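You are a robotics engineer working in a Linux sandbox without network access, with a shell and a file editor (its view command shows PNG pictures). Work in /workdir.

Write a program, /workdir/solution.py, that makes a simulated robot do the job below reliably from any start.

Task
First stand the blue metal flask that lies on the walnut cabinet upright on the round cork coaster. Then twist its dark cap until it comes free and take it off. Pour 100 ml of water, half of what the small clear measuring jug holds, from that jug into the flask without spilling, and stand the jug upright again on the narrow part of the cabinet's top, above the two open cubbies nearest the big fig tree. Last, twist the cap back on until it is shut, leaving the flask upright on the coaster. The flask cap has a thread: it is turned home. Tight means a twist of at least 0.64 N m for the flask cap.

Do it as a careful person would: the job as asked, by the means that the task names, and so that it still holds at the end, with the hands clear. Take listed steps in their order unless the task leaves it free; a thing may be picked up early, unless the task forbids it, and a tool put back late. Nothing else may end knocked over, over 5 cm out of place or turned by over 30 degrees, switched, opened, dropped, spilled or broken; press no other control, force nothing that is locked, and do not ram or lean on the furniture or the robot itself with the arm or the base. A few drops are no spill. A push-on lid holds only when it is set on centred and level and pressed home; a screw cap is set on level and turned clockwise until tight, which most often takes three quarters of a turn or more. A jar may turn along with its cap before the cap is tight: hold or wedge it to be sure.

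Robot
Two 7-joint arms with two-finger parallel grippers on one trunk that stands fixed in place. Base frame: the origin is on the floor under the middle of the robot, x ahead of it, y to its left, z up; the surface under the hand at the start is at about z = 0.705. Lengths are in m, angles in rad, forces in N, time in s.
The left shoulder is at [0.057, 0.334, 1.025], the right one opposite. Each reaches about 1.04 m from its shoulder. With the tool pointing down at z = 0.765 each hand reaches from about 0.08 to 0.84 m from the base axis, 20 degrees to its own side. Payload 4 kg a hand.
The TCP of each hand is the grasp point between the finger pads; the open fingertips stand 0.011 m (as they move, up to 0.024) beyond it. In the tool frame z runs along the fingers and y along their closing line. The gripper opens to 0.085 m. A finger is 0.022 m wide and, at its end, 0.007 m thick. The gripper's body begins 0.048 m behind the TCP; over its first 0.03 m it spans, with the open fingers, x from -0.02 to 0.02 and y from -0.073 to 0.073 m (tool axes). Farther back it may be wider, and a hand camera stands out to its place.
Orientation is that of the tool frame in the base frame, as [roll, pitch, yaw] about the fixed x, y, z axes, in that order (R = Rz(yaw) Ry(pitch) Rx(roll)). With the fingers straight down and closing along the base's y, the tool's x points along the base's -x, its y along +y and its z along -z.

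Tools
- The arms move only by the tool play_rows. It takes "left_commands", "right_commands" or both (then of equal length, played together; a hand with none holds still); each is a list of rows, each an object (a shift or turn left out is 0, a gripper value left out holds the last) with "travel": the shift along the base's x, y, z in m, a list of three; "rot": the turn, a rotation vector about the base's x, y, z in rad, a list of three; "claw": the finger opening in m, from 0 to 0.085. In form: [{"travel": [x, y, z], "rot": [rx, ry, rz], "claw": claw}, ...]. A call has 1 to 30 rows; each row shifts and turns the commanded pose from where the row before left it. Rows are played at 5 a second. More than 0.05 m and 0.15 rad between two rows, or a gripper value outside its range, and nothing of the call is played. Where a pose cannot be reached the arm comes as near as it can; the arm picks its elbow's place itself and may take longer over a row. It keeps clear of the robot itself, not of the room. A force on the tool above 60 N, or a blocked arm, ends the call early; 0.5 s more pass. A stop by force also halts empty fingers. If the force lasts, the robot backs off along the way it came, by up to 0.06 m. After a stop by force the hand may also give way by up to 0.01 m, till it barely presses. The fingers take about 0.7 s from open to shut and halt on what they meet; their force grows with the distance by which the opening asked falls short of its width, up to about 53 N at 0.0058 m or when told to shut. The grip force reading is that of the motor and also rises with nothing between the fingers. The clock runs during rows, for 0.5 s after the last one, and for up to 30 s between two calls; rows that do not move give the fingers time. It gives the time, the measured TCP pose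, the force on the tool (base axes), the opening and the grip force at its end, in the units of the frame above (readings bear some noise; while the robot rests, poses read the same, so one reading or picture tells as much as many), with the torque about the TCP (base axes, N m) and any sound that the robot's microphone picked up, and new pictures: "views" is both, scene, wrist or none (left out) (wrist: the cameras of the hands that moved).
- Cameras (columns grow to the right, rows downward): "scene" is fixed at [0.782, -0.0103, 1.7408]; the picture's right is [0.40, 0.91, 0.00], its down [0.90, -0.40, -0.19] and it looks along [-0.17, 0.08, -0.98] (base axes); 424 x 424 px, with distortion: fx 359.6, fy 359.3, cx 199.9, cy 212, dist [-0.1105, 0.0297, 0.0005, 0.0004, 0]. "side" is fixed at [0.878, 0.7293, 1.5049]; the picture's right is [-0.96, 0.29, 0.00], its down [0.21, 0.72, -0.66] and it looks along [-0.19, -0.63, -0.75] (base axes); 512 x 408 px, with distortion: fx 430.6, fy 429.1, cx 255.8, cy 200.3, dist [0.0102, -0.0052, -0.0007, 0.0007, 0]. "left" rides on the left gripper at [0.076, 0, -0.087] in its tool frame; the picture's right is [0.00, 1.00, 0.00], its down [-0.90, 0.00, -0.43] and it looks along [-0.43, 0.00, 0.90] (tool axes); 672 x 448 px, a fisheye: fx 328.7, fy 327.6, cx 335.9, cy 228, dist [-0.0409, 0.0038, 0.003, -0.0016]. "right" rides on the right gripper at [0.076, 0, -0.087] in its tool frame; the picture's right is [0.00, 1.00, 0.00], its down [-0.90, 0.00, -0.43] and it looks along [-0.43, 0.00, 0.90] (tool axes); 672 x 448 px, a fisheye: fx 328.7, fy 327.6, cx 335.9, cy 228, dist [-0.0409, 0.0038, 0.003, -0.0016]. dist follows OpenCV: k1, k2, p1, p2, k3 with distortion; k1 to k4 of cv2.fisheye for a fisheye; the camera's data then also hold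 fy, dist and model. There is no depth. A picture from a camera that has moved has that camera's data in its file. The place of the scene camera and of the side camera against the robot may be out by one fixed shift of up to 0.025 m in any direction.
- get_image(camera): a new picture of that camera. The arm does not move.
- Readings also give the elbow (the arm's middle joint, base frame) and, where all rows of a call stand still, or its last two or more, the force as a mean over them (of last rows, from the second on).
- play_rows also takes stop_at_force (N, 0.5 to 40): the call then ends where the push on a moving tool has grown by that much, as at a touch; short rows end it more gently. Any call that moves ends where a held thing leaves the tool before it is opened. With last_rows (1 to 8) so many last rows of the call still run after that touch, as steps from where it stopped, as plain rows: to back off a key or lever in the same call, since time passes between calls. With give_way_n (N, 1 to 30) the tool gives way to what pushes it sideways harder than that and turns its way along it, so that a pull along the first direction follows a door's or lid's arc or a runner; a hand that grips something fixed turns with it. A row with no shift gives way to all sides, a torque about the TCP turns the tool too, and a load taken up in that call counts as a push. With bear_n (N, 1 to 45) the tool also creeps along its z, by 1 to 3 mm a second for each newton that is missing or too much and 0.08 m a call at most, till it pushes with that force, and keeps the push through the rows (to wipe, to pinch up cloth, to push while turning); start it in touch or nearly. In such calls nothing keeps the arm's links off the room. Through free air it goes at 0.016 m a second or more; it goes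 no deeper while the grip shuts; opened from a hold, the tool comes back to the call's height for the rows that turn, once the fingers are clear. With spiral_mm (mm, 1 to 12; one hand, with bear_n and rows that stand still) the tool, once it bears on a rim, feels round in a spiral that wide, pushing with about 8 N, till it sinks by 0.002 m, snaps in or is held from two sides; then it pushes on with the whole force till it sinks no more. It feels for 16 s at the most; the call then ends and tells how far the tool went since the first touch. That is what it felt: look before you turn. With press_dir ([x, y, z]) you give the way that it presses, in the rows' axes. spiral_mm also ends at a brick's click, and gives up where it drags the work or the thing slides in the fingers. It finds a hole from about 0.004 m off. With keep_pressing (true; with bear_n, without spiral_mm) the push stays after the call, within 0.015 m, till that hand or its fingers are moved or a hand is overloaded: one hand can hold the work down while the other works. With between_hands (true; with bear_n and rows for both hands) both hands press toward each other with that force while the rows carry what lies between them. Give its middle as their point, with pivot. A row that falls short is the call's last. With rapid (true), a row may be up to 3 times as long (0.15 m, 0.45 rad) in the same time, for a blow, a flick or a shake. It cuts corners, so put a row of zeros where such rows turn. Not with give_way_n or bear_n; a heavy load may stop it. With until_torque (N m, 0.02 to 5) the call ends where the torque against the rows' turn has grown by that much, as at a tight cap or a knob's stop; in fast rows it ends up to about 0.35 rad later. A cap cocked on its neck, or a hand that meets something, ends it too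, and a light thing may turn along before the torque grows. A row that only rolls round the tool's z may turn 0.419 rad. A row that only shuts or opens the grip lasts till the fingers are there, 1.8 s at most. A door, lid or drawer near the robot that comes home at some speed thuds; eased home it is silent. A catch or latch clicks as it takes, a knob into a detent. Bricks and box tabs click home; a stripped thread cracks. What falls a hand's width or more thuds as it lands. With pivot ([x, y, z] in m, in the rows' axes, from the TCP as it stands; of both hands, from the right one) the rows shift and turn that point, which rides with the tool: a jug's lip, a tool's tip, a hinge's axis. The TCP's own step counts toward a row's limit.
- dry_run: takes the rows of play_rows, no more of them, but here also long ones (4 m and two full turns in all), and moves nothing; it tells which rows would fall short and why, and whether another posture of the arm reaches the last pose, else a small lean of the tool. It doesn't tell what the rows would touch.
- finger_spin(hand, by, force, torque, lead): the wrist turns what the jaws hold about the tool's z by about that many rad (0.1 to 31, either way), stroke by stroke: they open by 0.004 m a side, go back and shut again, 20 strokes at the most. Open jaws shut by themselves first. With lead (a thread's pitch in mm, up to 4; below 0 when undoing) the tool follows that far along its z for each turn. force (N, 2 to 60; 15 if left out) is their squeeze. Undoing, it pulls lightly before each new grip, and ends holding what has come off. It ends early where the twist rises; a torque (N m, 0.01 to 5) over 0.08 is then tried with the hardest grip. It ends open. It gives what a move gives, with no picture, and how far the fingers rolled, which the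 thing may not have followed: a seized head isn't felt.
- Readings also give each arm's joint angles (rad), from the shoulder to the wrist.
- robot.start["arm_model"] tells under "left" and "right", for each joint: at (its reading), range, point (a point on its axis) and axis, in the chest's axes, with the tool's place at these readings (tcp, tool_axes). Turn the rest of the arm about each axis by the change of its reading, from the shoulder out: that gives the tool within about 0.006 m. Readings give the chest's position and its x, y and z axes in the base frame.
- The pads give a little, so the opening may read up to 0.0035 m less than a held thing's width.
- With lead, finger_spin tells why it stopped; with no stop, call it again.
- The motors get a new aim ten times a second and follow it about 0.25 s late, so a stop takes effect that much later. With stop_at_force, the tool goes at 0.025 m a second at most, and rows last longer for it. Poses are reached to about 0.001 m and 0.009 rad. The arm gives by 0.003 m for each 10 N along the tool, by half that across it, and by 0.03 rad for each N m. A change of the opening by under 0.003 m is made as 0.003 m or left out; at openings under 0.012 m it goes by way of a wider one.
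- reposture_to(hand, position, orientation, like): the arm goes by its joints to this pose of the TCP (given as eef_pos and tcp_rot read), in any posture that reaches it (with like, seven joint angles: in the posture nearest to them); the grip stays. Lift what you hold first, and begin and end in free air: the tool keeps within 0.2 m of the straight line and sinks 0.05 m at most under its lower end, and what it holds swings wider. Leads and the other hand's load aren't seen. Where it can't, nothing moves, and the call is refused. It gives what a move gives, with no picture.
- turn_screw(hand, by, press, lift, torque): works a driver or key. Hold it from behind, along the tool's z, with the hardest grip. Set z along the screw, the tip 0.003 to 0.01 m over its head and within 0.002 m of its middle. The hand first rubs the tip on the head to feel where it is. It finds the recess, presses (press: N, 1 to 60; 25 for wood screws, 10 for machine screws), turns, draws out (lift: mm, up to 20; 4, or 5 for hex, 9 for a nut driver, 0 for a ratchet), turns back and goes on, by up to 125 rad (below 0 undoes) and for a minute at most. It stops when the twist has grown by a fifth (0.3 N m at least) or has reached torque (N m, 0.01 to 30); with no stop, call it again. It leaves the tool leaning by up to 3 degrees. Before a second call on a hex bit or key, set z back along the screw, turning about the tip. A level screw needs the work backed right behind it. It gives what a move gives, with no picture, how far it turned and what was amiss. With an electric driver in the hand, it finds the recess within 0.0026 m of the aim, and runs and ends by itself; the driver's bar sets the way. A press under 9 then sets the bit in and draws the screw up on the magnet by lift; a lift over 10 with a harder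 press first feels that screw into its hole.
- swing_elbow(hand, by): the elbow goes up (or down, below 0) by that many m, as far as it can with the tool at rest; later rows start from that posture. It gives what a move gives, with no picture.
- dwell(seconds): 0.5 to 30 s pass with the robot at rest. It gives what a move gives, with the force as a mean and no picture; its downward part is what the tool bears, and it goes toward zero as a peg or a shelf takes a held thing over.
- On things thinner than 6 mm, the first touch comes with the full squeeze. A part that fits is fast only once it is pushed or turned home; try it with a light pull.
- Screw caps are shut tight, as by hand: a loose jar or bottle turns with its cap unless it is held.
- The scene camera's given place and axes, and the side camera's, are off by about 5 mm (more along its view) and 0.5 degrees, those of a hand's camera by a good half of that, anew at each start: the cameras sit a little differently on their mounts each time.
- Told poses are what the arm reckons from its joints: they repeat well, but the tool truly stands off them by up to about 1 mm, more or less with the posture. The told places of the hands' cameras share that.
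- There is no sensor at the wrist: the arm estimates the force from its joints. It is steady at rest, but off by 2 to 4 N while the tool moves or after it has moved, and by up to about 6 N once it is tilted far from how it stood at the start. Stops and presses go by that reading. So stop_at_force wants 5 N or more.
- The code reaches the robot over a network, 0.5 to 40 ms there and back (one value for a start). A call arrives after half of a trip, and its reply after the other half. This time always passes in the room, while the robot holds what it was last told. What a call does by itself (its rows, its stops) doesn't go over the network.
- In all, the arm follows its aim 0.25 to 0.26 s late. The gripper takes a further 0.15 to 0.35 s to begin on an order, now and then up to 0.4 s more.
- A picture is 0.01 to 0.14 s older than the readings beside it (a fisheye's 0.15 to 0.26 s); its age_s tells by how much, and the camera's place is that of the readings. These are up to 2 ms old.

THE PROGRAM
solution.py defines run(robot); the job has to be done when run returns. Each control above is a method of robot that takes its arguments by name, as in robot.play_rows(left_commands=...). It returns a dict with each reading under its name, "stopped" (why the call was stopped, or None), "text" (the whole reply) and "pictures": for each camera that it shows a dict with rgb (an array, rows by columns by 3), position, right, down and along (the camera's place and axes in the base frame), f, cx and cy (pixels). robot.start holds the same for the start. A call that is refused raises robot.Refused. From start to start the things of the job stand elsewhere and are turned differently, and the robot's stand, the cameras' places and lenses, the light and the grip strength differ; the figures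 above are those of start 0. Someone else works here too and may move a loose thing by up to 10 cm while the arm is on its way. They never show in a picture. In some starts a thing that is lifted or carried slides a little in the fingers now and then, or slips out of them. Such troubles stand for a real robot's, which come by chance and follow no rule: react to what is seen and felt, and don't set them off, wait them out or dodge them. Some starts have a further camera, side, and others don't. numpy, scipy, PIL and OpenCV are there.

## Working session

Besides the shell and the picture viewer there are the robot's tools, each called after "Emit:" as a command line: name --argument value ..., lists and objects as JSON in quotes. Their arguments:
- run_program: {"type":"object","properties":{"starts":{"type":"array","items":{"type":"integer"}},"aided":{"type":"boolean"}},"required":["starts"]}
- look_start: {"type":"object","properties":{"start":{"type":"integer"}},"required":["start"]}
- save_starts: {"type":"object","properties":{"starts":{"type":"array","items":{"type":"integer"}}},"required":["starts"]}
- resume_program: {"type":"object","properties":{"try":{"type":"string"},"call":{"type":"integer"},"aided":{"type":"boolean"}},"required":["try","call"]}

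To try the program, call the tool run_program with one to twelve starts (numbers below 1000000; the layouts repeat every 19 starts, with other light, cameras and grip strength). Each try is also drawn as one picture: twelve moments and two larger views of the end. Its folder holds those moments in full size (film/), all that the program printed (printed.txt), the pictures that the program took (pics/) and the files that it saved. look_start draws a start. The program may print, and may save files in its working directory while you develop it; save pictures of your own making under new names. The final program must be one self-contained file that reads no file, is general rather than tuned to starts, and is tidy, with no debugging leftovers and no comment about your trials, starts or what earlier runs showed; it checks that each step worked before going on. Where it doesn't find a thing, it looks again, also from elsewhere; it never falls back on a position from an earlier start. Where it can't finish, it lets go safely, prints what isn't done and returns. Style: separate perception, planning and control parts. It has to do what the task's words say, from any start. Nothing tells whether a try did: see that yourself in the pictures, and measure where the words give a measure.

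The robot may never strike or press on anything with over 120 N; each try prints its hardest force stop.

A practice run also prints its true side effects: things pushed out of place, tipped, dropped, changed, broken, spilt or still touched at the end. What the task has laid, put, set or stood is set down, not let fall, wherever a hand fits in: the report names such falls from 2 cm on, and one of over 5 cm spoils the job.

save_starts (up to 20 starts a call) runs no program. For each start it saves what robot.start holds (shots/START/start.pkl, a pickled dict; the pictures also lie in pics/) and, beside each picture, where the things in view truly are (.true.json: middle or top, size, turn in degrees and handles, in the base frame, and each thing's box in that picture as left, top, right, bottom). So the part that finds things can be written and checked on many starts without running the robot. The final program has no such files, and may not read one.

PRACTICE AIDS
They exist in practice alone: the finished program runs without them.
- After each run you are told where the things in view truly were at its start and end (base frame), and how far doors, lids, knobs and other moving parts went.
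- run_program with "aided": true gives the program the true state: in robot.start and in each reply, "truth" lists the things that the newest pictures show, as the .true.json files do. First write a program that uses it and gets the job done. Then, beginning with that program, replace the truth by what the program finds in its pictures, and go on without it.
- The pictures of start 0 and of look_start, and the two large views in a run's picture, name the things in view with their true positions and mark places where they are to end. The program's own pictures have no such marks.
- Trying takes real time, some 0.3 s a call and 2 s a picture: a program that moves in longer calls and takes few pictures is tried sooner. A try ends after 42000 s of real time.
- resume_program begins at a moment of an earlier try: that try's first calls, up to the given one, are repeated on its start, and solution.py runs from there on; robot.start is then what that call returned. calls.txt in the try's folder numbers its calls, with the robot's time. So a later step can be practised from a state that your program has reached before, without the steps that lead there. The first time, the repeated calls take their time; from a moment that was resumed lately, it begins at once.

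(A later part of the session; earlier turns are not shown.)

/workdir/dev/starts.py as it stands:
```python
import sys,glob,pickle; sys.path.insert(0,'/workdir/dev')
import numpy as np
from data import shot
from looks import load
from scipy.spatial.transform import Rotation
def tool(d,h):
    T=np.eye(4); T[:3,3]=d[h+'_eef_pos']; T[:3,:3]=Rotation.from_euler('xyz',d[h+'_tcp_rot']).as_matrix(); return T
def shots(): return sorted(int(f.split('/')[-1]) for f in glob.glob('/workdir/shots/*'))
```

```bash
cd /workdir && cat dev/aided.py dev/mock.py dev/mocks.sh dev/pl.py dev/ed.py
```

```text
# ---- development only: truth in place of perception, and a log of views ----
import pickle, time as _time
DEV_LOG=[]
NAMES=dict(jug='measuring jug',cap='flask cap',flask='vacuum flask'); CENTRES=dict(jug=(-0.0145,0,0.0725),cap=(0,0,0.0205),flask=(0,0,0.1015))
class Spy:
    def __init__(s, robot):
        s.r=robot; s.start=robot.start; s.Refused=robot.Refused; s.truth={}; s.t=0; s.n=0; s.note(robot.start); s.prev={}; s.arms={}
    def note(s, rep):
        if isinstance(rep.get('truth'),list):
            for t in rep['truth']: s.truth[t['name']]=t
        s.t=rep.get('time_s',s.t)
    def __getattr__(s, name):
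        f=getattr(s.r,name)
        def call(**kw):
            try: rep=f(**kw)
            except s.Refused as e: print('  REFUSED',name,e); raise
            s.note(rep); s.n+=1
            if 'spiral_mm' in kw or 'sound' in rep.get('text','').lower(): print('  TEXT',[l for l in rep.get('text','').splitlines() if not l.startswith(('left_','right_','chest','time_s'))])
            if name!='get_image' and kw.get('seconds')!=0.5:
                h=kw.get('hand') or ('left' if 'left_commands' in kw else 'right')
                rows=kw.get(h+'_commands',[])
                ch=''
                for k,t in s.truth.items():
                    if 'centre' in t:
                        v=(tuple(t['centre']),t.get('yaw',0),t.get('tilt',0))
                        if s.prev.get(k)!=v: ch+=' %s%s y%.0f t%d'%(k.split()[-1],t['centre'],v[1],v[2])
                        s.prev[k]=v
                Tt=pose(rep[h+'_eef_pos'],Rotation.from_euler('xyz',rep[h+'_tcp_rot']).as_matrix()); a=s.arms.get(h)
                if a and a.grip and NAMES[a.grip.thing] in s.truth:
                    t=s.truth[dict(jug='measuring jug',cap='flask cap',flask='vacuum flask')[a.grip.thing]]
                    E=Tt@inverse(a.grip.tool); c=apply(E,dict(jug=(-0.0145,0,0.0725),cap=(0,0,0.0205),flask=(0,0,0.1015))[a.grip.thing])
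                    ch=' HELD %s d%s dt%d'%(a.grip.thing,np.round(1000*(np.array(t['centre'])-c)@Tt[:3,:3]).astype(int).tolist(),t['tilt']-np.degrees(lean(E)))+(' dy%d'%np.degrees(wrap(rad(t['yaw'])-bearing(-E[:3,0]))) if a.grip.thing=='jug' else '')+' |'+ch
                if 'until_torque' in kw: ch=' oM%s'%rep[other(h)+'_moment']+ch
                if a and rows: ch=' lag%s'%np.round(1000*(Tt[:3,3]-a.aim[:3,3]-sum(np.array(r.get('travel',[0,0,0.])) for r in rows))).astype(int).tolist()+ch
                print('  #%d t%.1f %s %s n%d %s o%.4f F%s M%s%s%s q%s |%s'%(s.n,s.t,name[:4],h[0],len(rows),rep[h+'_eef_pos'],rep[h+'_opening'],rep[h+'_force'],rep[h+'_moment'],' STOP '+str(rep['stopped'])[:110] if rep['stopped'] else '',''.join(' SOUND '+str(rep[k]) for k in rep if 'sound' in k),np.round(rep[h+'_joint angles'],2).tolist(),ch))
            return rep
        return call
def true_pose(T, thing, world=None):
    if thing!='cap' and NAMES.get(thing,thing) not in T: return None
    if thing=='coaster': return pose([*T['coaster']['centre'][:2],TOP_Z+COASTER_H])
    if thing=='jug':
        t=T['measuring jug']; y=rad(t['yaw']+180); return standing(np.array([*t['centre'][:2],t['foot_top_z'][0] if t['foot_top_z'][0]>0.708 else TOP_Z])+0.0145*level(y),y)
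    if thing=='cap' and 'flask cap' not in T: return None
    if thing=='cap': return standing([*T['flask cap']['centre'][:2],TOP_Z])
    F=T['vacuum flask']; c=np.array(F['centre'])
    if F['tilt']>45:
        a=level(rad(F['yaw']+90)); return pose(c-0.1015*a,np.column_stack([-UP,np.cross(a,-UP),a]))
    z=c[2]-0.1015
    return standing([c[0],c[1],TOP_Z+COASTER_H if abs(z-0.711)<0.0025 else TOP_Z if abs(z-TOP_Z)<0.0025 else z])
class Eyes(Eyes):
    """the real eyes, with a log"""
    def __init__(s, robot, arms): super().__init__(robot,arms); robot.arms=arms; s.logged=-1; s.log('start',None,None)
    def log(s, tag, world, hand):
        k=len(DEV_LOG); DEV_LOG.append(tag)
        new={c:dict(p,rgb=cv2.imencode('.png',p['rgb'])[1]) for c,p in s.pictures.items() if c!='side'}
        with open('look%03d.pkl'%k,'wb') as f:
            pickle.dump(dict(tag=tag,hand=hand,truth=dict(s.robot.truth),t=s.robot.t,pics={c:p for c,p in new.items() if hand in (None,c,'both')},water=s.water,scene=s.scene,mounts=s.mounts,
                world=world and dict(world.__dict__,cabinet=(world.cabinet.origin,world.cabinet.back)),start=None if k else {a:b for a,b in s.robot.start.items() if a!='pictures'},
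                arms={h:dict(pose=a.pose,q=a.q,opening=a.opening,grip=a.grip and (a.grip.thing,a.grip.tool)) for h,a in s.arms.items()}),f)
        return k
    def locate(s, thing, world, camera, anywhere=False):
        t0=_time.time(); r=super().locate(thing,world,camera,anywhere); f=s.last; known=getattr(world,thing); out=''
        def d(A,B): return '%s a%.0f'%(np.round(1000*(apply(A,0.1*UP*lies(A))-apply(B,0.1*UP*lies(B)))).astype(int).tolist(),np.degrees(gap(A,B)[1]))
        if r is not None:
            out+=' d%.2f at %s'%(s.distance(camera,r),r[:3,3].round(3).tolist())
            if known is not None: out+=' moved '+d(r,known)
            if s.robot.truth and true_pose(s.robot.truth,thing) is not None: out+=' ERR '+d(r,true_pose(s.robot.truth,thing))
        print('  look%d locate %s %s %s %s%s (%.1fs)'%(s.log('locate '+thing,world,camera),thing,camera,'NONE' if r is None else 'ok','%.2f n%d'%(f.score,f.count) if f else '-',out,_time.time()-t0))
        return r
    def track(s, thing, world, arm, cameras):
        t0=_time.time(); r=super().track(thing,world,arm,cameras); f=s.last; out=' slide %s a%.1f'%(np.round(1000*(apply(f.pose,arm.grip.tool[:3,3])-arm.pose[:3,3])@arm.pose[:3,:3]).astype(int).tolist(),np.degrees(gap(f.pose,arm.held)[1]))
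        t=s.robot.truth.get(NAMES[thing])
        if t: out+=' ERR %s dt%.1f'%(np.round(1000*(apply(f.pose,CENTRES[thing])-t['centre'])@arm.pose[:3,:3]).astype(int).tolist(),np.degrees(lean(f.pose))-t['tilt'])+(' dy%.0f'%np.degrees(wrap(bearing(-f.pose[:3,0])-rad(t['yaw']))) if thing=='jug' else '')
        print('  look%d track %s %s %s %.2f n%d lean %.1f%s (%.1fs)'%(s.log('track '+thing,world,'both' if len(cameras)>1 else arm.hand),thing,arm.hand,'NONE' if r is None else 'ok',f.score,f.count,np.degrees(lean(f.pose)),out,_time.time()-t0))
        return r
    def gauge(s, world, camera):
        r=super().gauge(world,camera); print('  look%d gauge'%s.log('gauge',world,camera),camera,r,'level %.1f'%(1e3*s.water)); return r
    def capped(s, world, cameras):
        r=super().capped(world,cameras); print('  look%d capped'%s.log('capped',world,'both'),r); return r
class Job(Job):
    def next_step(s):
        t0=_time.time(); r=super().next_step(); print('STEP',r and r.__name__,'worker',s.worker and s.worker.hand,'t%.0f'%s.eyes.robot.t); return r
_run=run
def run(robot):
    t0=_time.time()
    try: _run(Spy(robot))
    finally: print('real %.0f s'%(_time.time()-t0))
"""kinematic stand-in for the robot, to try the job's logic offline"""
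import sys,io,contextlib,time,traceback; sys.path.insert(0,'/workdir/dev')
from data import shot
import glob
for f in sorted(glob.glob('/workdir/src/[0-9]*.py'))+['/workdir/dev/aided.py']: exec(compile(open(f).read(),f,'exec'))
class Eyes:
    def __init__(s,robot,arms): s.robot,s.arms,s.m=robot,arms,robot.r; robot.arms=arms; s.water=0.03
    def cabinet(s): return s.m.cab
    def locate(s,thing,world,camera,anywhere=False): return s.m.C if thing=='coaster' else settled(thing,s.m.P[thing],world)
    def distance(s,camera,place): return 0.3
    def track(s,thing,world,arm,cameras): return None
    def gauge(s,world,camera): return volume_to(s.water)
    def capped(s,world,cameras): return not differs(s.m.P['cap'],cap_seat(s.m.P['flask']),0.015,9)

class Refused(Exception): pass
import os; FAULT=int(os.environ.get('FAULT',0))
class Mock:
    Refused=Refused
    def __init__(s,k,rnd=None):
        d,T,o,u,v=shot(k); s.T=T; s.ch={h:Chain(d,h) for h in HANDS}; s.t=0
        s.q={h:np.array(d[h+'_joint angles']) for h in HANDS}; s.aim={h:s.fk(h) for h in HANDS}; s.op={h:0.085 for h in HANDS}; s.held={h:None for h in HANDS}
        s.P={'flask':true_pose(T,'flask'),'jug':true_pose(T,'jug')}; s.C=true_pose(T,'coaster'); s.screw=0.0; s.cab=Cabinet(o,u); s.fault=FAULT; s.n=0; s.rnd=np.random.default_rng(k+1000*FAULT)
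        if rnd is not None:
            cab=Cabinet(o,u)
            while True:
                C=cab.point(rnd.uniform(-0.137,0.11),rnd.uniform(-0.3,-0.1)); J=cab.point(rnd.uniform(-0.12,0.12),rnd.uniform(-0.34,-0.18)); y=rnd.uniform(-np.pi,np.pi)
                H=J-0.1*level(y)
                if np.linalg.norm(C-J)>0.14 and np.linalg.norm(C-H)>0.075 and (H-o)@u<0.18 and (J+0.071*level(y)-o)@u<0.19: break
            s.C=pose(C+COASTER_H*UP); s.P['jug']=standing(J,y)
        s.P['cap']=cap_seat(s.P['flask']); s.start=dict(d,**s.reply()); s.start['pictures']={c:None for c in d['pictures']}
    def fk(s,h): return s.ch[h].forward(s.q[h][None])[0][0]
    def reply(s,stopped=None):
        r=dict(stopped=stopped,time_s=s.t,pictures={})
        for h in HANDS:
            T=s.fk(h); r.update({h+'_eef_pos':T[:3,3].round(4).tolist(),h+'_tcp_rot':Rotation.from_matrix(T[:3,:3]).as_euler('xyz').tolist(),h+'_joint angles':s.q[h].tolist(),h+'_opening':s.op[h],h+'_moment':[0,0,0],
               h+'_force':[0,0,-8 if s.held[h] and s.held[h][0]=='cap' and s.screw<rad(450) and (T@s.held[h][1])[2,3]-s.P['cap'][2,3]>0.004 else 0]})
        F,J=s.P['flask'],s.P['jug']; jc=apply(J,(-0.0145,0,0.0725))
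        r['truth']=[dict(name='vacuum flask',centre=apply(F,(0,0,0.1015)).round(4).tolist(),yaw=np.degrees(bearing(F[:3,2]))-90,tilt=np.degrees(lean(F))),dict(name='flask cap',centre=apply(s.P['cap'],(0,0,0.02)).round(4).tolist(),yaw=0,tilt=0),
            dict(name='coaster',centre=s.C[:3,3].tolist(),yaw=0,tilt=0),dict(name='measuring jug',centre=jc.round(4).tolist(),yaw=np.degrees(bearing(-J[:3,0])),tilt=np.degrees(lean(J)),foot_top_z=[J[2,3],0]),s.T['narrow walnut top']]
        return r
    def carry(s,h):
        if s.held[h]:
            n,G=s.held[h]; new=s.fk(h)@G
            if n=='cap' and (np.linalg.norm(new[:3,3]-cap_seat(s.P['flask'])[:3,3])<0.009 or s.screw<rad(450)):
                d=wrap(bearing(new[:3,0])-bearing(s.P['cap'][:3,0])); s.screw=min(s.screw+d,rad(460))
                if s.screw<rad(450): new=pose(cap_seat(s.P['flask'])[:3,3]+LEAD*s.screw*UP,new[:3,:3])
            if n=='flask' and s.screw<rad(450): s.P['cap']=new@inverse(s.P['flask'])@s.P['cap']
            s.P[n]=new
    def play_rows(s,left_commands=None,right_commands=None,until_torque=None,**kw):
        h='left' if left_commands else 'right'; rows=left_commands or right_commands; assert len(rows)<=30
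        for r in rows:
            tr,ro=np.array(r.get('travel',[0,0,0.])),np.array(r.get('rot',[0,0,0.])); assert np.linalg.norm(tr)<=0.05 and np.linalg.norm(ro)<=0.15,r
            s.aim[h]=pose(s.aim[h][:3,3]+tr,turn(*ro)@s.aim[h][:3,:3]); goal=s.aim[h]
            if s.held[h] and s.held[h][0]=='cap' and s.screw<rad(450): goal=shifted(goal,-max((goal@s.held[h][1])[2,3]-s.P['cap'][2,3]-0.002,0)*UP)
            q=s.q[h]; q=q-0.25*np.sign(q)*np.maximum(np.abs(q)-(s.ch[h].high-0.35),0); s.q[h]=s.ch[h].solve(q[None],goal,4)[0][0]; s.t+=0.2; s.carry(h)
            if until_torque and s.screw<0: s.aim[h]=s.fk(h); s.screw=0.0; return s.reply('torque')
            if s.fault and 'claw' not in r and not until_torque and s.rnd.random()<0.002:
                s.aim[h]=s.fk(h); kind=s.rnd.integers(3); print('FAULT',kind,s.held[h] and s.held[h][0])
                if kind==0: return s.reply('stopped: blocked')
                if kind==1 and s.held[h] and s.held[h][0]!='jug' and (s.held[h][0]=='flask' and s.screw<1 and lies(s.P['flask']) or s.held[h][0]=='cap' and s.screw>rad(449) and span(s.P['cap'][:3,3],s.P['flask'][:3,3])>0.08 and s.cab.margin(s.P['cap'][:3,3])>0.05):
                    n=s.held[h][0]; s.held[h]=None; s.op[h]=0.0; s.P[n]=settled(n,s.P[n],World(s.cab))
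                    if n=='flask': s.P['cap']=cap_seat(s.P[n])
                    return s.reply('lost')
            if 'claw' in r:
                s.t+=1; s.op[h]=r['claw']; T=s.fk(h); p=T[:3,3]
                if r['claw']>0: s.held[h]=None; continue
                c,f,j=(apply(inverse(s.P[n]),p) for n in ('cap','flask','jug'))
                n,w=('cap',0.065) if np.hypot(*c[:2])<0.02 and 0<c[2]<0.04 else ('flask',0.065) if np.hypot(*f[:2])<0.02 and 0<f[2]<0.18 else ('jug',0.0072) if abs(np.hypot(*j[:2])-0.057)<0.008 else ('jug',0.01 if abs(T[:3,1]@s.P['jug'][:3,0])>0.7 else 0.021) if abs(j[0]+0.095)<0.012 and abs(j[1])<0.012 else (None,0)
                s.op[h]=w; s.held[h]=n and (n,inverse(T)@s.P[n])
        s.t+=0.5; return s.reply()
    def reposture_to(s,hand,position,orientation,like):
        T=pose(position,Rotation.from_euler('xyz',orientation).as_matrix()); q,miss,_=s.ch[hand].solve(np.array([like]),T,6); assert miss[0]<2e-3
        s.q[hand]=q[0]; s.aim[hand]=T; s.t+=4; s.carry(hand); return s.reply()
    def dwell(s,seconds): s.t+=seconds; return s.reply()
    def get_image(s,camera): return s.reply()
if __name__=='__main__':
    import signal
    def late(*a): Job.wind_down2,Job.wind_down=Job.wind_down,lambda s:setattr(Job,'wind_down',Job.wind_down2); raise KeyboardInterrupt
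    signal.signal(signal.SIGALRM,late)
    for a in sys.argv[1:]:
        if a=='-v': continue
        k=int(a); m=Mock(k%19,np.random.default_rng(k) if k>=19 else None); out=io.StringIO(); t0=time.time()
        signal.alarm(int(os.environ.get('LIMIT',100)))
        with contextlib.redirect_stdout(out):
            try: run(m)
            except KeyboardInterrupt: print('TIMEOUT',traceback.format_exc(-30)[:0])
            except Exception: print(traceback.format_exc())
        L=out.getvalue().splitlines()
        if '-v' in sys.argv: print('\n'.join(l[:170] for l in L))
        print(k,'sim %.0f real %.0f repo %d'%(m.t,time.time()-t0,sum(' repo ' in l for l in L)),''.join(l.split()[1][:3]+l.split()[3][0]+' ' for l in L if l.startswith('STEP')),[l for l in L if not l.startswith(('  #','real','  look','STEP','  TEXT'))],flush=True)
#!/bin/bash
# mocks.sh from to
export OMP_NUM_THREADS=1 OPENBLAS_NUM_THREADS=1; cd /workdir
python3 dev/mock.py $(seq $1 2 $2) > /tmp/s1.txt 2>&1 &
python3 dev/mock.py $(seq $(($1+1)) 2 $2) > /tmp/s2.txt 2>&1; wait
cat /tmp/s1.txt /tmp/s2.txt | sort -n | cut -c1-${3:-330}
"""loads the program's parts for offline work"""
import sys,glob,os; sys.path.insert(0,'/workdir/dev')
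for f in sorted(glob.glob('/workdir/src/[0-9]*.py')): exec(compile(open(f).read(),f,'exec'))
from starts import tool,shots
from data import shot
from looks import load,all_looks
from sheet import sheet
import time,pickle
np.set_printoptions(precision=4,suppress=True,linewidth=220)
def told(p): return pose(p['position'],Rotation.from_matrix(np.array([p['right'],p['down'],p['along']]).T).as_matrix())
def unproject(v,uv):
    uv=np.asarray(uv,float); xy=(uv-v.centre)/v.focal; rd=np.linalg.norm(xy,axis=-1); th=rd.copy()
    for _ in range(15): th=rd/np.polyval([*v.dist[::-1],1],th**2)
    return np.concatenate([xy*(np.sin(th)/rd)[...,None],np.cos(th)[...,None]],-1)@v.place[:3,:3].T
def draw(view,shape,T,k=1,box=None,img=None,col=(255,255,0),ticks=False):
    o=Outline(view,shape,T[None]); 
    im=cv2.resize(np.clip(view.rgb,0,255).astype(np.uint8),None,fx=k,fy=k,interpolation=cv2.INTER_CUBIC) if img is None else img
    r=np.tanh(o.responses(np.array([-.5,0,.5]),1.5)[0].max(-1))
    for p,n,s,q in zip(o.pixels[0],o.normals[0],o.shown[0],r):
        if not np.isfinite(p).all(): continue
        c=tuple(int(x) for x in np.rint((p+.5)*k-.5))
        cv2.circle(im,c,0 if k<2 else 1,(col if q>0.5 else (255,0,0)) if s else (0,0,255),-1)
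        if ticks: cv2.line(im,c,tuple(int(x) for x in c+n*5),(255,0,255))
    if box:
        P=o.pixels[0]*k; c=(P.min(0)+P.max(0))/2; x0,y0=np.clip(c-np.array(box)/2,0,np.maximum(np.array(im.shape[1::-1])-box,0)).astype(int); im=im[y0:y0+box[1],x0:x0+box[0]]
    return im
MOUNT=pose(CAMERA_AT,np.column_stack([[0,1,0],np.cross(CAMERA_ALONG,[0,1,0]),CAMERA_ALONG]))
import functools
def mount_of(p):
    f=Fit([View(p,MOUNT)],lambda x:(finger_edges,nudged(np.eye(4),x,MOUNT)),[.002,.002,.0035]+[.004]*3)
    return inverse(f.pose)@MOUNT
@functools.cache
def mounts(run):
    d=load(run+'/look000.pkl'); return {h:mount_of(d['pics'][h]) for h in HANDS}
def hview(f,h,d=None):
    d=d or load(f); return View(d['pics'][h],d['arms'][h]['pose']@mounts(os.path.dirname(f))[h])
_src=open('/workdir/dev/aided.py').read(); exec(_src[_src.index('NAMES='):_src.index('class Spy')]); exec(_src[_src.index('def true_pose'):_src.index('class Eyes')])
def ortho(v,T,ex,ey,o,w,h,res,gain=2.2,step=0.01):
    a=np.arange(w[0],w[1],res); b=np.arange(h[1],h[0],-res)
    P=np.asarray(o,float)+a[None,:,None]*np.asarray(ex)+b[:,None,None]*np.asarray(ey)
    im=np.clip(v.colours(v.project(P@T[:3,:3].T+T[:3,3]))*gain,0,255).astype(np.uint8).copy()
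    for x in np.arange(np.ceil(w[0]/step)*step,w[1],step):
        i=int(round((x-w[0])/res))
        if round(x*1000)%20==0: cv2.putText(im,'%d'%round(x*1000),(i-10,im.shape[0]-4),0,0.35,(255,255,0))
        for y in np.arange(np.ceil(h[0]/step)*step,h[1],step):
            j=int(round((h[1]-y)/res)); cv2.circle(im,(i,j),0,(255,255,0),-1)
            if x<w[0]+step: cv2.putText(im,'%d'%round(y*1000),(2,j+3),0,0.35,(255,255,0))
    return im
class Replay:
    """eyes, arms and world as they were at a logged look"""
    def __init__(s,run,k):
        s.d=d=load('%s/look%03d.pkl'%(run,k)); d0=load(run+'/look000.pkl'); s.start=dict(d0['start'],pictures=d0['pics']); s.arms={}
        s.arms.update({h:Arm(s,h,s.arms) for h in HANDS}); s.eyes=e=Eyes.__new__(Eyes); e.robot,e.arms,e.water,e.scene,e.mounts,e.taken_at=s,s.arms,d['water'],d['scene'],d['mounts'],0
        e.pictures=dict(d['pics']) if k else d0['pics']; s.T=d['truth']; s.cam=d['hand']
        for h,a in s.arms.items():
            x=d['arms'][h]; a.pose,a.q,a.opening=x['pose'],x['q'],x['opening']; a.grip=x['grip'] and Grip(x['grip'][0],x['grip'][1],0.08,0.06)
        if d['world']: s.world=World(Cabinet(*d['world']['cabinet'])); s.world.__dict__.update({k:v for k,v in d['world'].items() if k!='cabinet'})
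def sub(f,a,b,n=1):
    s=open('/workdir/'+f).read(); assert a in s,(f,a); open('/workdir/'+f,'w').write(s.replace(a,b) if n==0 else s.replace(a,b,n))
J,M,C,PL,G,V,PE,EY='src/50_job.py','src/35_moves.py','src/40_control.py','src/30_plan.py','src/10_geometry.py','src/20_views.py','src/22_shapes.py','src/25_eyes.py'
CR='src/45_crew.py'
```

```bash
cd /workdir && head -c 5000 runs/016_start68/printed.txt | cut -c1-230; echo; cat dev/t_flip.py dev/t_cab2.py dev/t_cab.py dev/t_start.py; ls runs
```

```text
  look1 locate coaster scene ok 0.49 n72 d0.99 at [0.843, 0.083, 0.711] ERR [5, 24, 0] a0 (1.0s)
  look2 locate flask scene ok 0.53 n109 d0.94 at [0.647, 0.184, 0.738] ERR [-18, 11, 0] a179 (1.2s)
  look3 locate jug scene ok 0.60 n176 d0.98 at [0.822, -0.054, 0.705] ERR [9, 29, 0] a1 (2.4s)
  #1 t7.8 play r n23 [0.72, -0.091, 0.944] o0.0853 F[-0.1, 1.9, -1.3] M[-0.09, -0.27, -0.13] q[0.28, 0.62, -0.09, 1.75, -0.37, -0.12, 0.4] | lag[0, 0, 1] flask[0.763, 0.182, 0.738] y96 t90 coaster[0.838, 0.059, 0.708] y-8 t0 jug[0
  look4 locate jug right ok 0.63 n176 d0.36 at [0.813, -0.083, 0.705] moved [-9, -29, 0] a2 ERR [0, 0, 0] a1 (5.2s)
  look5 locate coaster right ok 0.78 n72 d0.40 at [0.838, 0.06, 0.711] moved [-5, -23, 0] a0 ERR [0, 1, 0] a0 (0.1s)
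  look6 locate flask scene ok 0.53 n109 d0.94 at [0.647, 0.183, 0.738] moved [0, 0, 0] a0 ERR [-18, 11, 0] a179 (2.4s)
  look7 locate jug scene ok 0.55 n159 d0.98 at [0.821, -0.056, 0.705] moved [8, 27, 0] a3 ERR [9, 27, 0] a2 (2.2s)
  look8 locate coaster scene ok 0.50 n72 d0.99 at [0.844, 0.083, 0.711] moved [6, 23, 0] a0 ERR [6, 24, 0] a0 (0.5s)
STEP share_out worker None t9
  look9 locate flask scene ok 0.53 n109 d0.94 at [0.647, 0.183, 0.738] moved [0, 0, 0] a0 ERR [-18, 11, 0] a179 (0.3s)
  look10 locate jug scene ok 0.55 n159 d0.98 at [0.821, -0.056, 0.705] moved [0, 0, 0] a0 ERR [9, 27, 0] a2 (0.3s)
  look11 locate coaster scene ok 0.50 n72 d0.99 at [0.844, 0.083, 0.711] moved [6, 23, 0] a0 ERR [6, 24, 0] a0 (0.7s)
STEP stand_flask worker left t9
Trouble: the flask is out of reach.
  #5 t18.0 play r n20 [0.7468, -0.2124, 0.9766] o0.0853 F[-0.2, 3.6, 0.8] M[-0.5, 0.06, -0.22] q[0.12, 0.92, 0.43, 0.78, -0.8, 1.44, -1.67] | lag[-1, 0, 1]
  #6 t22.5 play l n19 [0.715, 0.3149, 0.9785] o0.0853 F[2.7, -1.0, -1.4] M[0.28, 0.16, -0.11] q[2.14, -1.43, 1.61, 1.33, 0.37, 0.87, 1.22] | lag[1, 0, 0]
  look12 locate flask left ok 0.67 n80 d0.40 at [0.635, 0.169, 0.738] moved [-12, -14, 0] a0 ERR [-30, -3, 0] a180 (2.1s)
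  look13 locate jug left ok 0.64 n195 d0.60 at [0.812, -0.083, 0.705] moved [-9, -28, 0] a2 ERR [0, 0, 0] a0 (0.2s)
  look14 locate coaster scene ok 0.46 n72 d0.99 at [0.847, 0.08, 0.711] moved [9, 20, 0] a0 ERR [9, 21, 0] a0 (1.3s)
  look15 locate flask scene ok 0.40 n109 d0.94 at [0.648, 0.183, 0.738] moved [12, 13, 0] a0 ERR [-17, 10, 0] a180 (1.4s)
  look16 locate jug scene ok 0.58 n176 d0.98 at [0.821, -0.055, 0.705] moved [9, 29, 0] a1 ERR [9, 28, 0] a1 (3.0s)
  look17 locate coaster scene ok 0.46 n72 d0.99 at [0.847, 0.08, 0.711] moved [9, 20, 0] a0 ERR [9, 21, 0] a0 (0.8s)
STEP share_out worker left t24
  look18 locate flask scene ok 0.40 n109 d0.94 at [0.648, 0.183, 0.738] moved [12, 13, 0] a0 ERR [-17, 10, 0] a180 (2.2s)
  look19 locate jug scene ok 0.58 n176 d0.98 at [0.821, -0.055, 0.705] moved [0, 0, 0] a0 ERR [9, 28, 0] a1 (0.4s)
  look20 locate coaster scene ok 0.46 n72 d0.99 at [0.847, 0.08, 0.711] moved [9, 20, 0] a0 ERR [9, 21, 0] a0 (1.2s)
STEP stand_flask worker left t24
Trouble: the flask is out of reach.
  look21 locate flask left ok 0.67 n79 d0.40 at [0.635, 0.169, 0.738] moved [0, 0, 0] a0 ERR [-30, -3, 0] a180 (0.4s)
  look22 locate jug left ok 0.64 n195 d0.60 at [0.812, -0.083, 0.705] moved [-9, -29, 0] a1 ERR [0, 0, 0] a0 (0.5s)
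  look23 locate coaster scene ok 0.46 n72 d0.99 at [0.847, 0.08, 0.711] moved [9, 20, 0] a0 ERR [9, 21, 0] a0 (1.1s)
  look24 locate flask scene ok 0.39 n109 d0.94 at [0.648, 0.183, 0.738] moved [12, 13, 0] a0 ERR [-17, 10, 0] a180 (2.2s)
  look25 locate jug scene ok 0.58 n176 d0.98 at [0.821, -0.055, 0.705] moved [9, 29, 0] a1 ERR [9, 28, 0] a1 (3.7s)
  look26 locate coaster scene ok 0.46 n72 d0.99 at [0.847, 0.08, 0.711] moved [9, 20, 0] a0 ERR [9, 21, 0] a0 (0.7s)
STEP share_out worker left t24
  look27 locate flask scene ok 0.39 n109 d0.94 at [0.648, 0.183, 0.738] moved [12, 13, 0] a0 ERR [-17, 10, 0] a180 (1.5s)
  look28 locate jug scene ok 0.58 n176 d0.98 at [0.821, -0.055, 0.705] moved [0, 0, 0] a0 ERR [9, 28, 0] a1 (0.3s)
  look29 locate coaster scene ok 0.46 n72 d0.99 at [0.847, 0.08, 0.711] moved [9, 20, 0] a0 ERR [9, 21, 0] a0 (0.6s)
STEP stand_flask worker left t24
Trouble: the flask is out of reach.
  look30 locate flask left ok 0.67 n79 d0.40 at [0.635, 0.169, 0.738] moved [0, 0, 0] a0 ERR [-30, -3, 0] a180 (0.1s)
  look31 locate jug left ok 0.64 n195 d0.60 at [0.812, -0.083, 0.705] moved [-9, -29, 0] a1 ERR [0, 0, 0] a0 (0.2s)
  look32 locate coaster scene ok 0.46 n72 d0.99 at [0.847, 0.08, 0.711] moved [9, 20, 0] a0 ERR [9, 21, 0] a0 (0.4s)
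  look33 locate flask scene ok 0.39 n109 d0.94 at [0.648, 0.183, 0.738] moved [12, 13, 0] a0 ERR [-17, 10, 0] a180 (0.7s)
  look34 locate jug scene ok 0.58 n176 d0.98 at [0.821, -0.055, 0.705] moved [9, 29, 0] a1 ERR [9, 28, 0] a1 (1.7s)
  look35 locate coaster scene ok 0.46 n72 d0.99 at [0.847, 0.08, 0.711] moved [9, 20, 0] a0 ERR [9, 21, 0] a0 (0.5s)
STEP sh

from t_cab import *
for s in shots():
    d,T,o,u,v=shot(s); e=eyes_of(d); W=World(e.cabinet()); F=true_pose(T,'flask'); out=''
    for cams in (['scene'],['scene','left','right']):
        vs=e.views(cams); a=e.fit_on_top('flask',W,vs,F); b=e.fit_on_top('flask',W,vs,rivals('flask',a.pose)[0])
        out+=' | %.2f n%d  %.2f n%d  diff %.2f'%(a.score,a.count,b.score,b.count,a.score-b.score)
    print(s,out)
from t_cab import *
res={k:[] for k in range(4)}; S=[]
def one(k,off=0):
    def sh(e):
        E=list(cabinet_edges(e))[k]; yield E
    return sh
for s in shots():
    d,T,o,u,v=shot(s); e=eyes_of(d); sc,*hs=e.views(['scene',*HANDS]); P=standing(o,bearing(u))
    for k in range(4):
        for w in hs:
            f=Fit([w],lambda x:(one(k),nudged(P,x)),[.006*(k%2==0)+1e-6,.006*(k%2)+1e-6,1e-6,1e-6,1e-6,1e-6])
            if f.count>10 and f.score*(f.count+10)/f.count>0.5: res[k].append(f.values[k%2]*1e3)
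for k in res: print(k,len(res[k]),np.round(np.percentile(res[k],[10,25,50,75,90]),1) if res[k] else '')
res={k:[] for k in range(4)}
for f in all_looks():
    d=load(f)
    if d['tag']=='start': T=d['truth']; F=T['vacuum flask']; u=level(rad(F['yaw']-96)); o=np.array([*F['centre'][:2],TOP_Z])+0.047*u-0.0135*np.cross(UP,u); P=standing(o,bearing(u)); continue
    for h in d['pics']:
      if h in HANDS:
        w=hview(f,h,d)
        for k in range(4):
            g=Fit([w],lambda x:(one(k),nudged(P,x)),[.006*(k%2==0)+1e-6,.006*(k%2)+1e-6,1e-6,1e-6,1e-6,1e-6],(1,))
            if g.count>10 and g.score*(g.count+10)/g.count>0.5: res[k].append(g.values[k%2]*1e3)
for k in res: print(k,len(res[k]),np.round(np.percentile(res[k],[10,25,50,75,90]),1) if res[k] else '')
from pl import *
class R0:
    def __init__(s,d): s.start=d
def eyes_of(d):
    r=R0(d); arms={}; arms.update({h:Arm(r,h,arms) for h in HANDS}); return Eyes(r,arms)
if __name__=='__main__':
  ims=[];X=[]
  for s in shots():
    d,T,o,u,v=shot(s); t=time.time(); e=eyes_of(d); t0=e.scene.copy(); c=e.cabinet()
    if c is None: print(s,'none'); continue
    sv=e.views(['scene'])[0]; C=true_pose(T,'coaster'); f=Fit([sv],lambda x:(coaster_edges,nudged(pose(C),x)),[.007,.007,1e-6,1e-6,1e-6,1e-6])
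    F=true_pose(T,'flask'); g=Fit([sv],lambda x:(lambda e:flask_edges(e,True),nudged(F,x)),[1e-6,.007,.007,.03,1e-6,1e-6])
    X.append([(c.origin-o)@u*1e3,(c.origin-o)@v*1e3,np.degrees(wrap(bearing(c.back)-bearing(u))),*f.values[:2]*1e3,*g.values[1:3]*1e3])
    print(s,np.round(X[-1],1),'shift',((e.scene-t0)[:3,3]*1e3).round(),'%.1fs'%(time.time()-t),np.round((np.array(T['narrow walnut top']['top'])-o)@np.array([u,v]).T*1e3))
    if s in(0,4,12): ims+=[(draw(w,cabinet_edges,c.frame,1),str(s)) for w in e.views(['scene',*HANDS])]
  print(np.mean(X,0),np.std(X,0)); sheet(ims,3,sc=0.9)
from t_cab import *
def err(th,found,T):
    if found is None: return None
    t=true_pose(T,th)
    if th=='coaster': return ((found-t)[:2]*1e3).round(1).tolist()
    m=(0,0,0.11) if th=='flask' else (0,0,0)
    a=wrap(bearing(found[:3,0])-bearing(t[:3,0])) if th=='jug' else np.arccos(np.clip(found[:3,2]@t[:3,2],-1,1))
    return ((apply(found,m)-apply(t,m))[:2]*1e3).round(1).tolist()+[round(np.degrees(a),1)]
if __name__=='__main__':
  cams=sys.argv[1].split(',')
  for s in (list(map(int,sys.argv[2:])) or shots()):
    d,T,o,u,v=shot(s); e=eyes_of(d); W=World(e.cabinet()); out=''
    for th in('coaster','flask','jug'):
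        t=time.time(); f=e.locate(th,W,cams); setattr(W,th,f); out+=' | %s %s %.2f n%d %.1fs'%(th[0],err(th,f,T),e.last.score if e.last else 0,e.last.count if e.last else 0,time.time()-t)
    print(s,out.replace('np.float64',''),flush=True)
002_start0
003_start0
004_start0
005_start0
006_start0
007_start0
008_start0
009_start0
010_start0
011_start19
011_start21
011_start24
012_start19
012_start21
012_start24
013_start39
013_start41
013_start42
013_start44
013_start45
013_start47
013_start48
013_start50
013_start51
013_start53
013_start55
013_start56
014_start24
014_start43
014_start56
016_start57
016_start58
016_start59
016_start60
016_start63
016_start66
016_start68
016_start69
```

Emit:
save_starts --starts '[57,58,59,60,61,62,63,64,65,66,67,68,69,70,71,72,73,74,75,76]'

```text
shots/57: start.pkl, pics/000_scene.true.json, pics/000_right.true.json, pics/000_left.true.json, pics/000_side.true.json
shots/58: start.pkl, pics/000_scene.true.json, pics/000_right.true.json, pics/000_left.true.json, pics/000_side.true.json
shots/59: start.pkl, pics/000_scene.true.json, pics/000_right.true.json, pics/000_left.true.json, pics/000_side.true.json
shots/60: start.pkl, pics/000_scene.true.json, pics/000_right.true.json, pics/000_left.true.json, pics/000_side.true.json
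shots/61: start.pkl, pics/000_scene.true.json, pics/000_right.true.json, pics/000_left.true.json, pics/000_side.true.json
shots/62: start.pkl, pics/000_scene.true.json, pics/000_right.true.json, pics/000_left.true.json, pics/000_side.true.json
shots/63: start.pkl, pics/000_scene.true.json, pics/000_right.true.json, pics/000_left.true.json, pics/000_side.true.json
shots/64: start.pkl, pics/000_scene.true.json, pics/000_right.true.json, pics/000_left.true.json, pics/000_side.true.json
shots/65: start.pkl, pics/000_scene.true.json, pics/000_right.true.json, pics/000_left.true.json, pics/000_side.true.json
shots/66: start.pkl, pics/000_scene.true.json, pics/000_right.true.json, pics/000_left.true.json, pics/000_side.true.json
shots/67: start.pkl, pics/000_scene.true.json, pics/000_right.true.json, pics/000_left.true.json, pics/000_side.true.json
shots/68: start.pkl, pics/000_scene.true.json, pics/000_right.true.json, pics/000_left.true.json, pics/000_side.true.json
shots/69: start.pkl, pics/000_scene.true.json, pics/000_right.true.json, pics/000_left.true.json, pics/000_side.true.json
shots/70: start.pkl, pics/000_scene.true.json, pics/000_right.true.json, pics/000_left.true.json, pics/000_side.true.json
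shots/71: start.pkl, pics/000_scene.true.json, pics/000_right.true.json, pics/000_left.true.json, pics/000_side.true.json
shots/72: start.pkl, pics/000_scene.true.json, pics/000_right.true.json, pics/000_left.true.json, pics/000_side.true.json
shots/73: start.pkl, pics/000_scene.true.json, pics/000_right.true.json, pics/000_left.true.json, pics/000_side.true.json
shots/74: start.pkl, pics/000_scene.true.json, pics/000_right.true.json, pics/000_left.true.json, pics/000_side.true.json
shots/75: start.pkl, pics/000_scene.true.json, pics/000_right.true.json, pics/000_left.true.json, pics/000_side.true.json
shots/76: start.pkl, pics/000_scene.true.json, pics/000_right.true.json, pics/000_left.true.json, pics/000_side.true.json
```

```bash
cd /workdir && cat dev/starts.py dev/data.py dev/looks.py dev/sheet.py; cp -r src src_bak8
```

```text
import sys,glob,pickle; sys.path.insert(0,'/workdir/dev')
import numpy as np
from data import shot
from looks import load
from scipy.spatial.transform import Rotation
def tool(d,h):
    T=np.eye(4); T[:3,3]=d[h+'_eef_pos']; T[:3,:3]=Rotation.from_euler('xyz',d[h+'_tcp_rot']).as_matrix(); return T
def shots(): return sorted(int(f.split('/')[-1]) for f in glob.glob('/workdir/shots/*'))
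import pickle, json, glob, numpy as np
def shot(s):
    d=pickle.load(open(f'/workdir/shots/{s}/start.pkl','rb')); T={}
    for f in glob.glob(f'/workdir/shots/{s}/pics/*.true.json'):
        for t in json.load(open(f))['things']: T[t['name']]=t
    F=T['vacuum flask']; yaw=np.radians(F['yaw']-96); u=np.array([np.cos(yaw),np.sin(yaw),0]); v=np.array([-u[1],u[0],0])
    o=np.array(F['centre'])+0.047*u-0.0135*v; o[2]=0.705
    T.setdefault('narrow walnut top',dict(name='narrow walnut top',top=o.tolist(),yaw=np.degrees(yaw)-90))
    a=np.radians(F['yaw']+90); T.setdefault('flask cap',dict(name='flask cap',centre=(np.array(F['centre'])+0.0995*np.array([np.cos(a),np.sin(a),0])).tolist(),yaw=F['yaw'],tilt=90))
    return d,T,o,u,v
import pickle,glob,cv2,numpy as np
def load(f):
    d=pickle.load(open(f,'rb'))
    for c,p in d['pics'].items():
        p['rgb']=cv2.imdecode(p['rgb'],1)
    return d
def all_looks(pat='/workdir/runs/01[2-9]_start*/'):
    for r in sorted(glob.glob(pat)):
        for f in sorted(glob.glob(r+'look*.pkl')): yield f
import sys; sys.path.insert(0,'/workdir/dev')
from looks import *
def sheet(ims,ncol,out='/workdir/v/a.png',sc=1.0,gamma=0.7):
    ims=[cv2.resize((255*(i/255.)**gamma).astype(np.uint8),None,fx=sc,fy=sc,interpolation=cv2.INTER_AREA if sc<1 else cv2.INTER_CUBIC) if not isinstance(i,tuple) else
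         cv2.putText(cv2.resize((255*(i[0]/255.)**gamma).astype(np.uint8),None,fx=sc,fy=sc,interpolation=cv2.INTER_AREA if sc<1 else cv2.INTER_CUBIC),i[1],(4,13),0,0.42,(255,255,0),1) for i in ims]
    H=max(i.shape[0] for i in ims);W=max(i.shape[1] for i in ims)
    ims=[cv2.copyMakeBorder(i,0,H-i.shape[0],0,W-i.shape[1],0) for i in ims]
    while len(ims)%ncol: ims.append(ims[0]*0)
    cv2.imwrite(out,np.vstack([np.hstack(ims[i:i+ncol]) for i in range(0,len(ims),ncol)])[...,::-1])
if __name__=='__main__':
    ims=[]
    for f in all_looks('/workdir/runs/%s/'%sys.argv[1]):
        d=load(f); k=int(f[-7:-4])
        if int(sys.argv[2])<=k<=int(sys.argv[3]):
            for c,p in d['pics'].items():
                if c in('left','right') and len(d['pics'])<3: ims.append((p['rgb'],'%d %s %s'%(k,d['tag'],c)))
    sheet(ims,4,sc=0.68)
```

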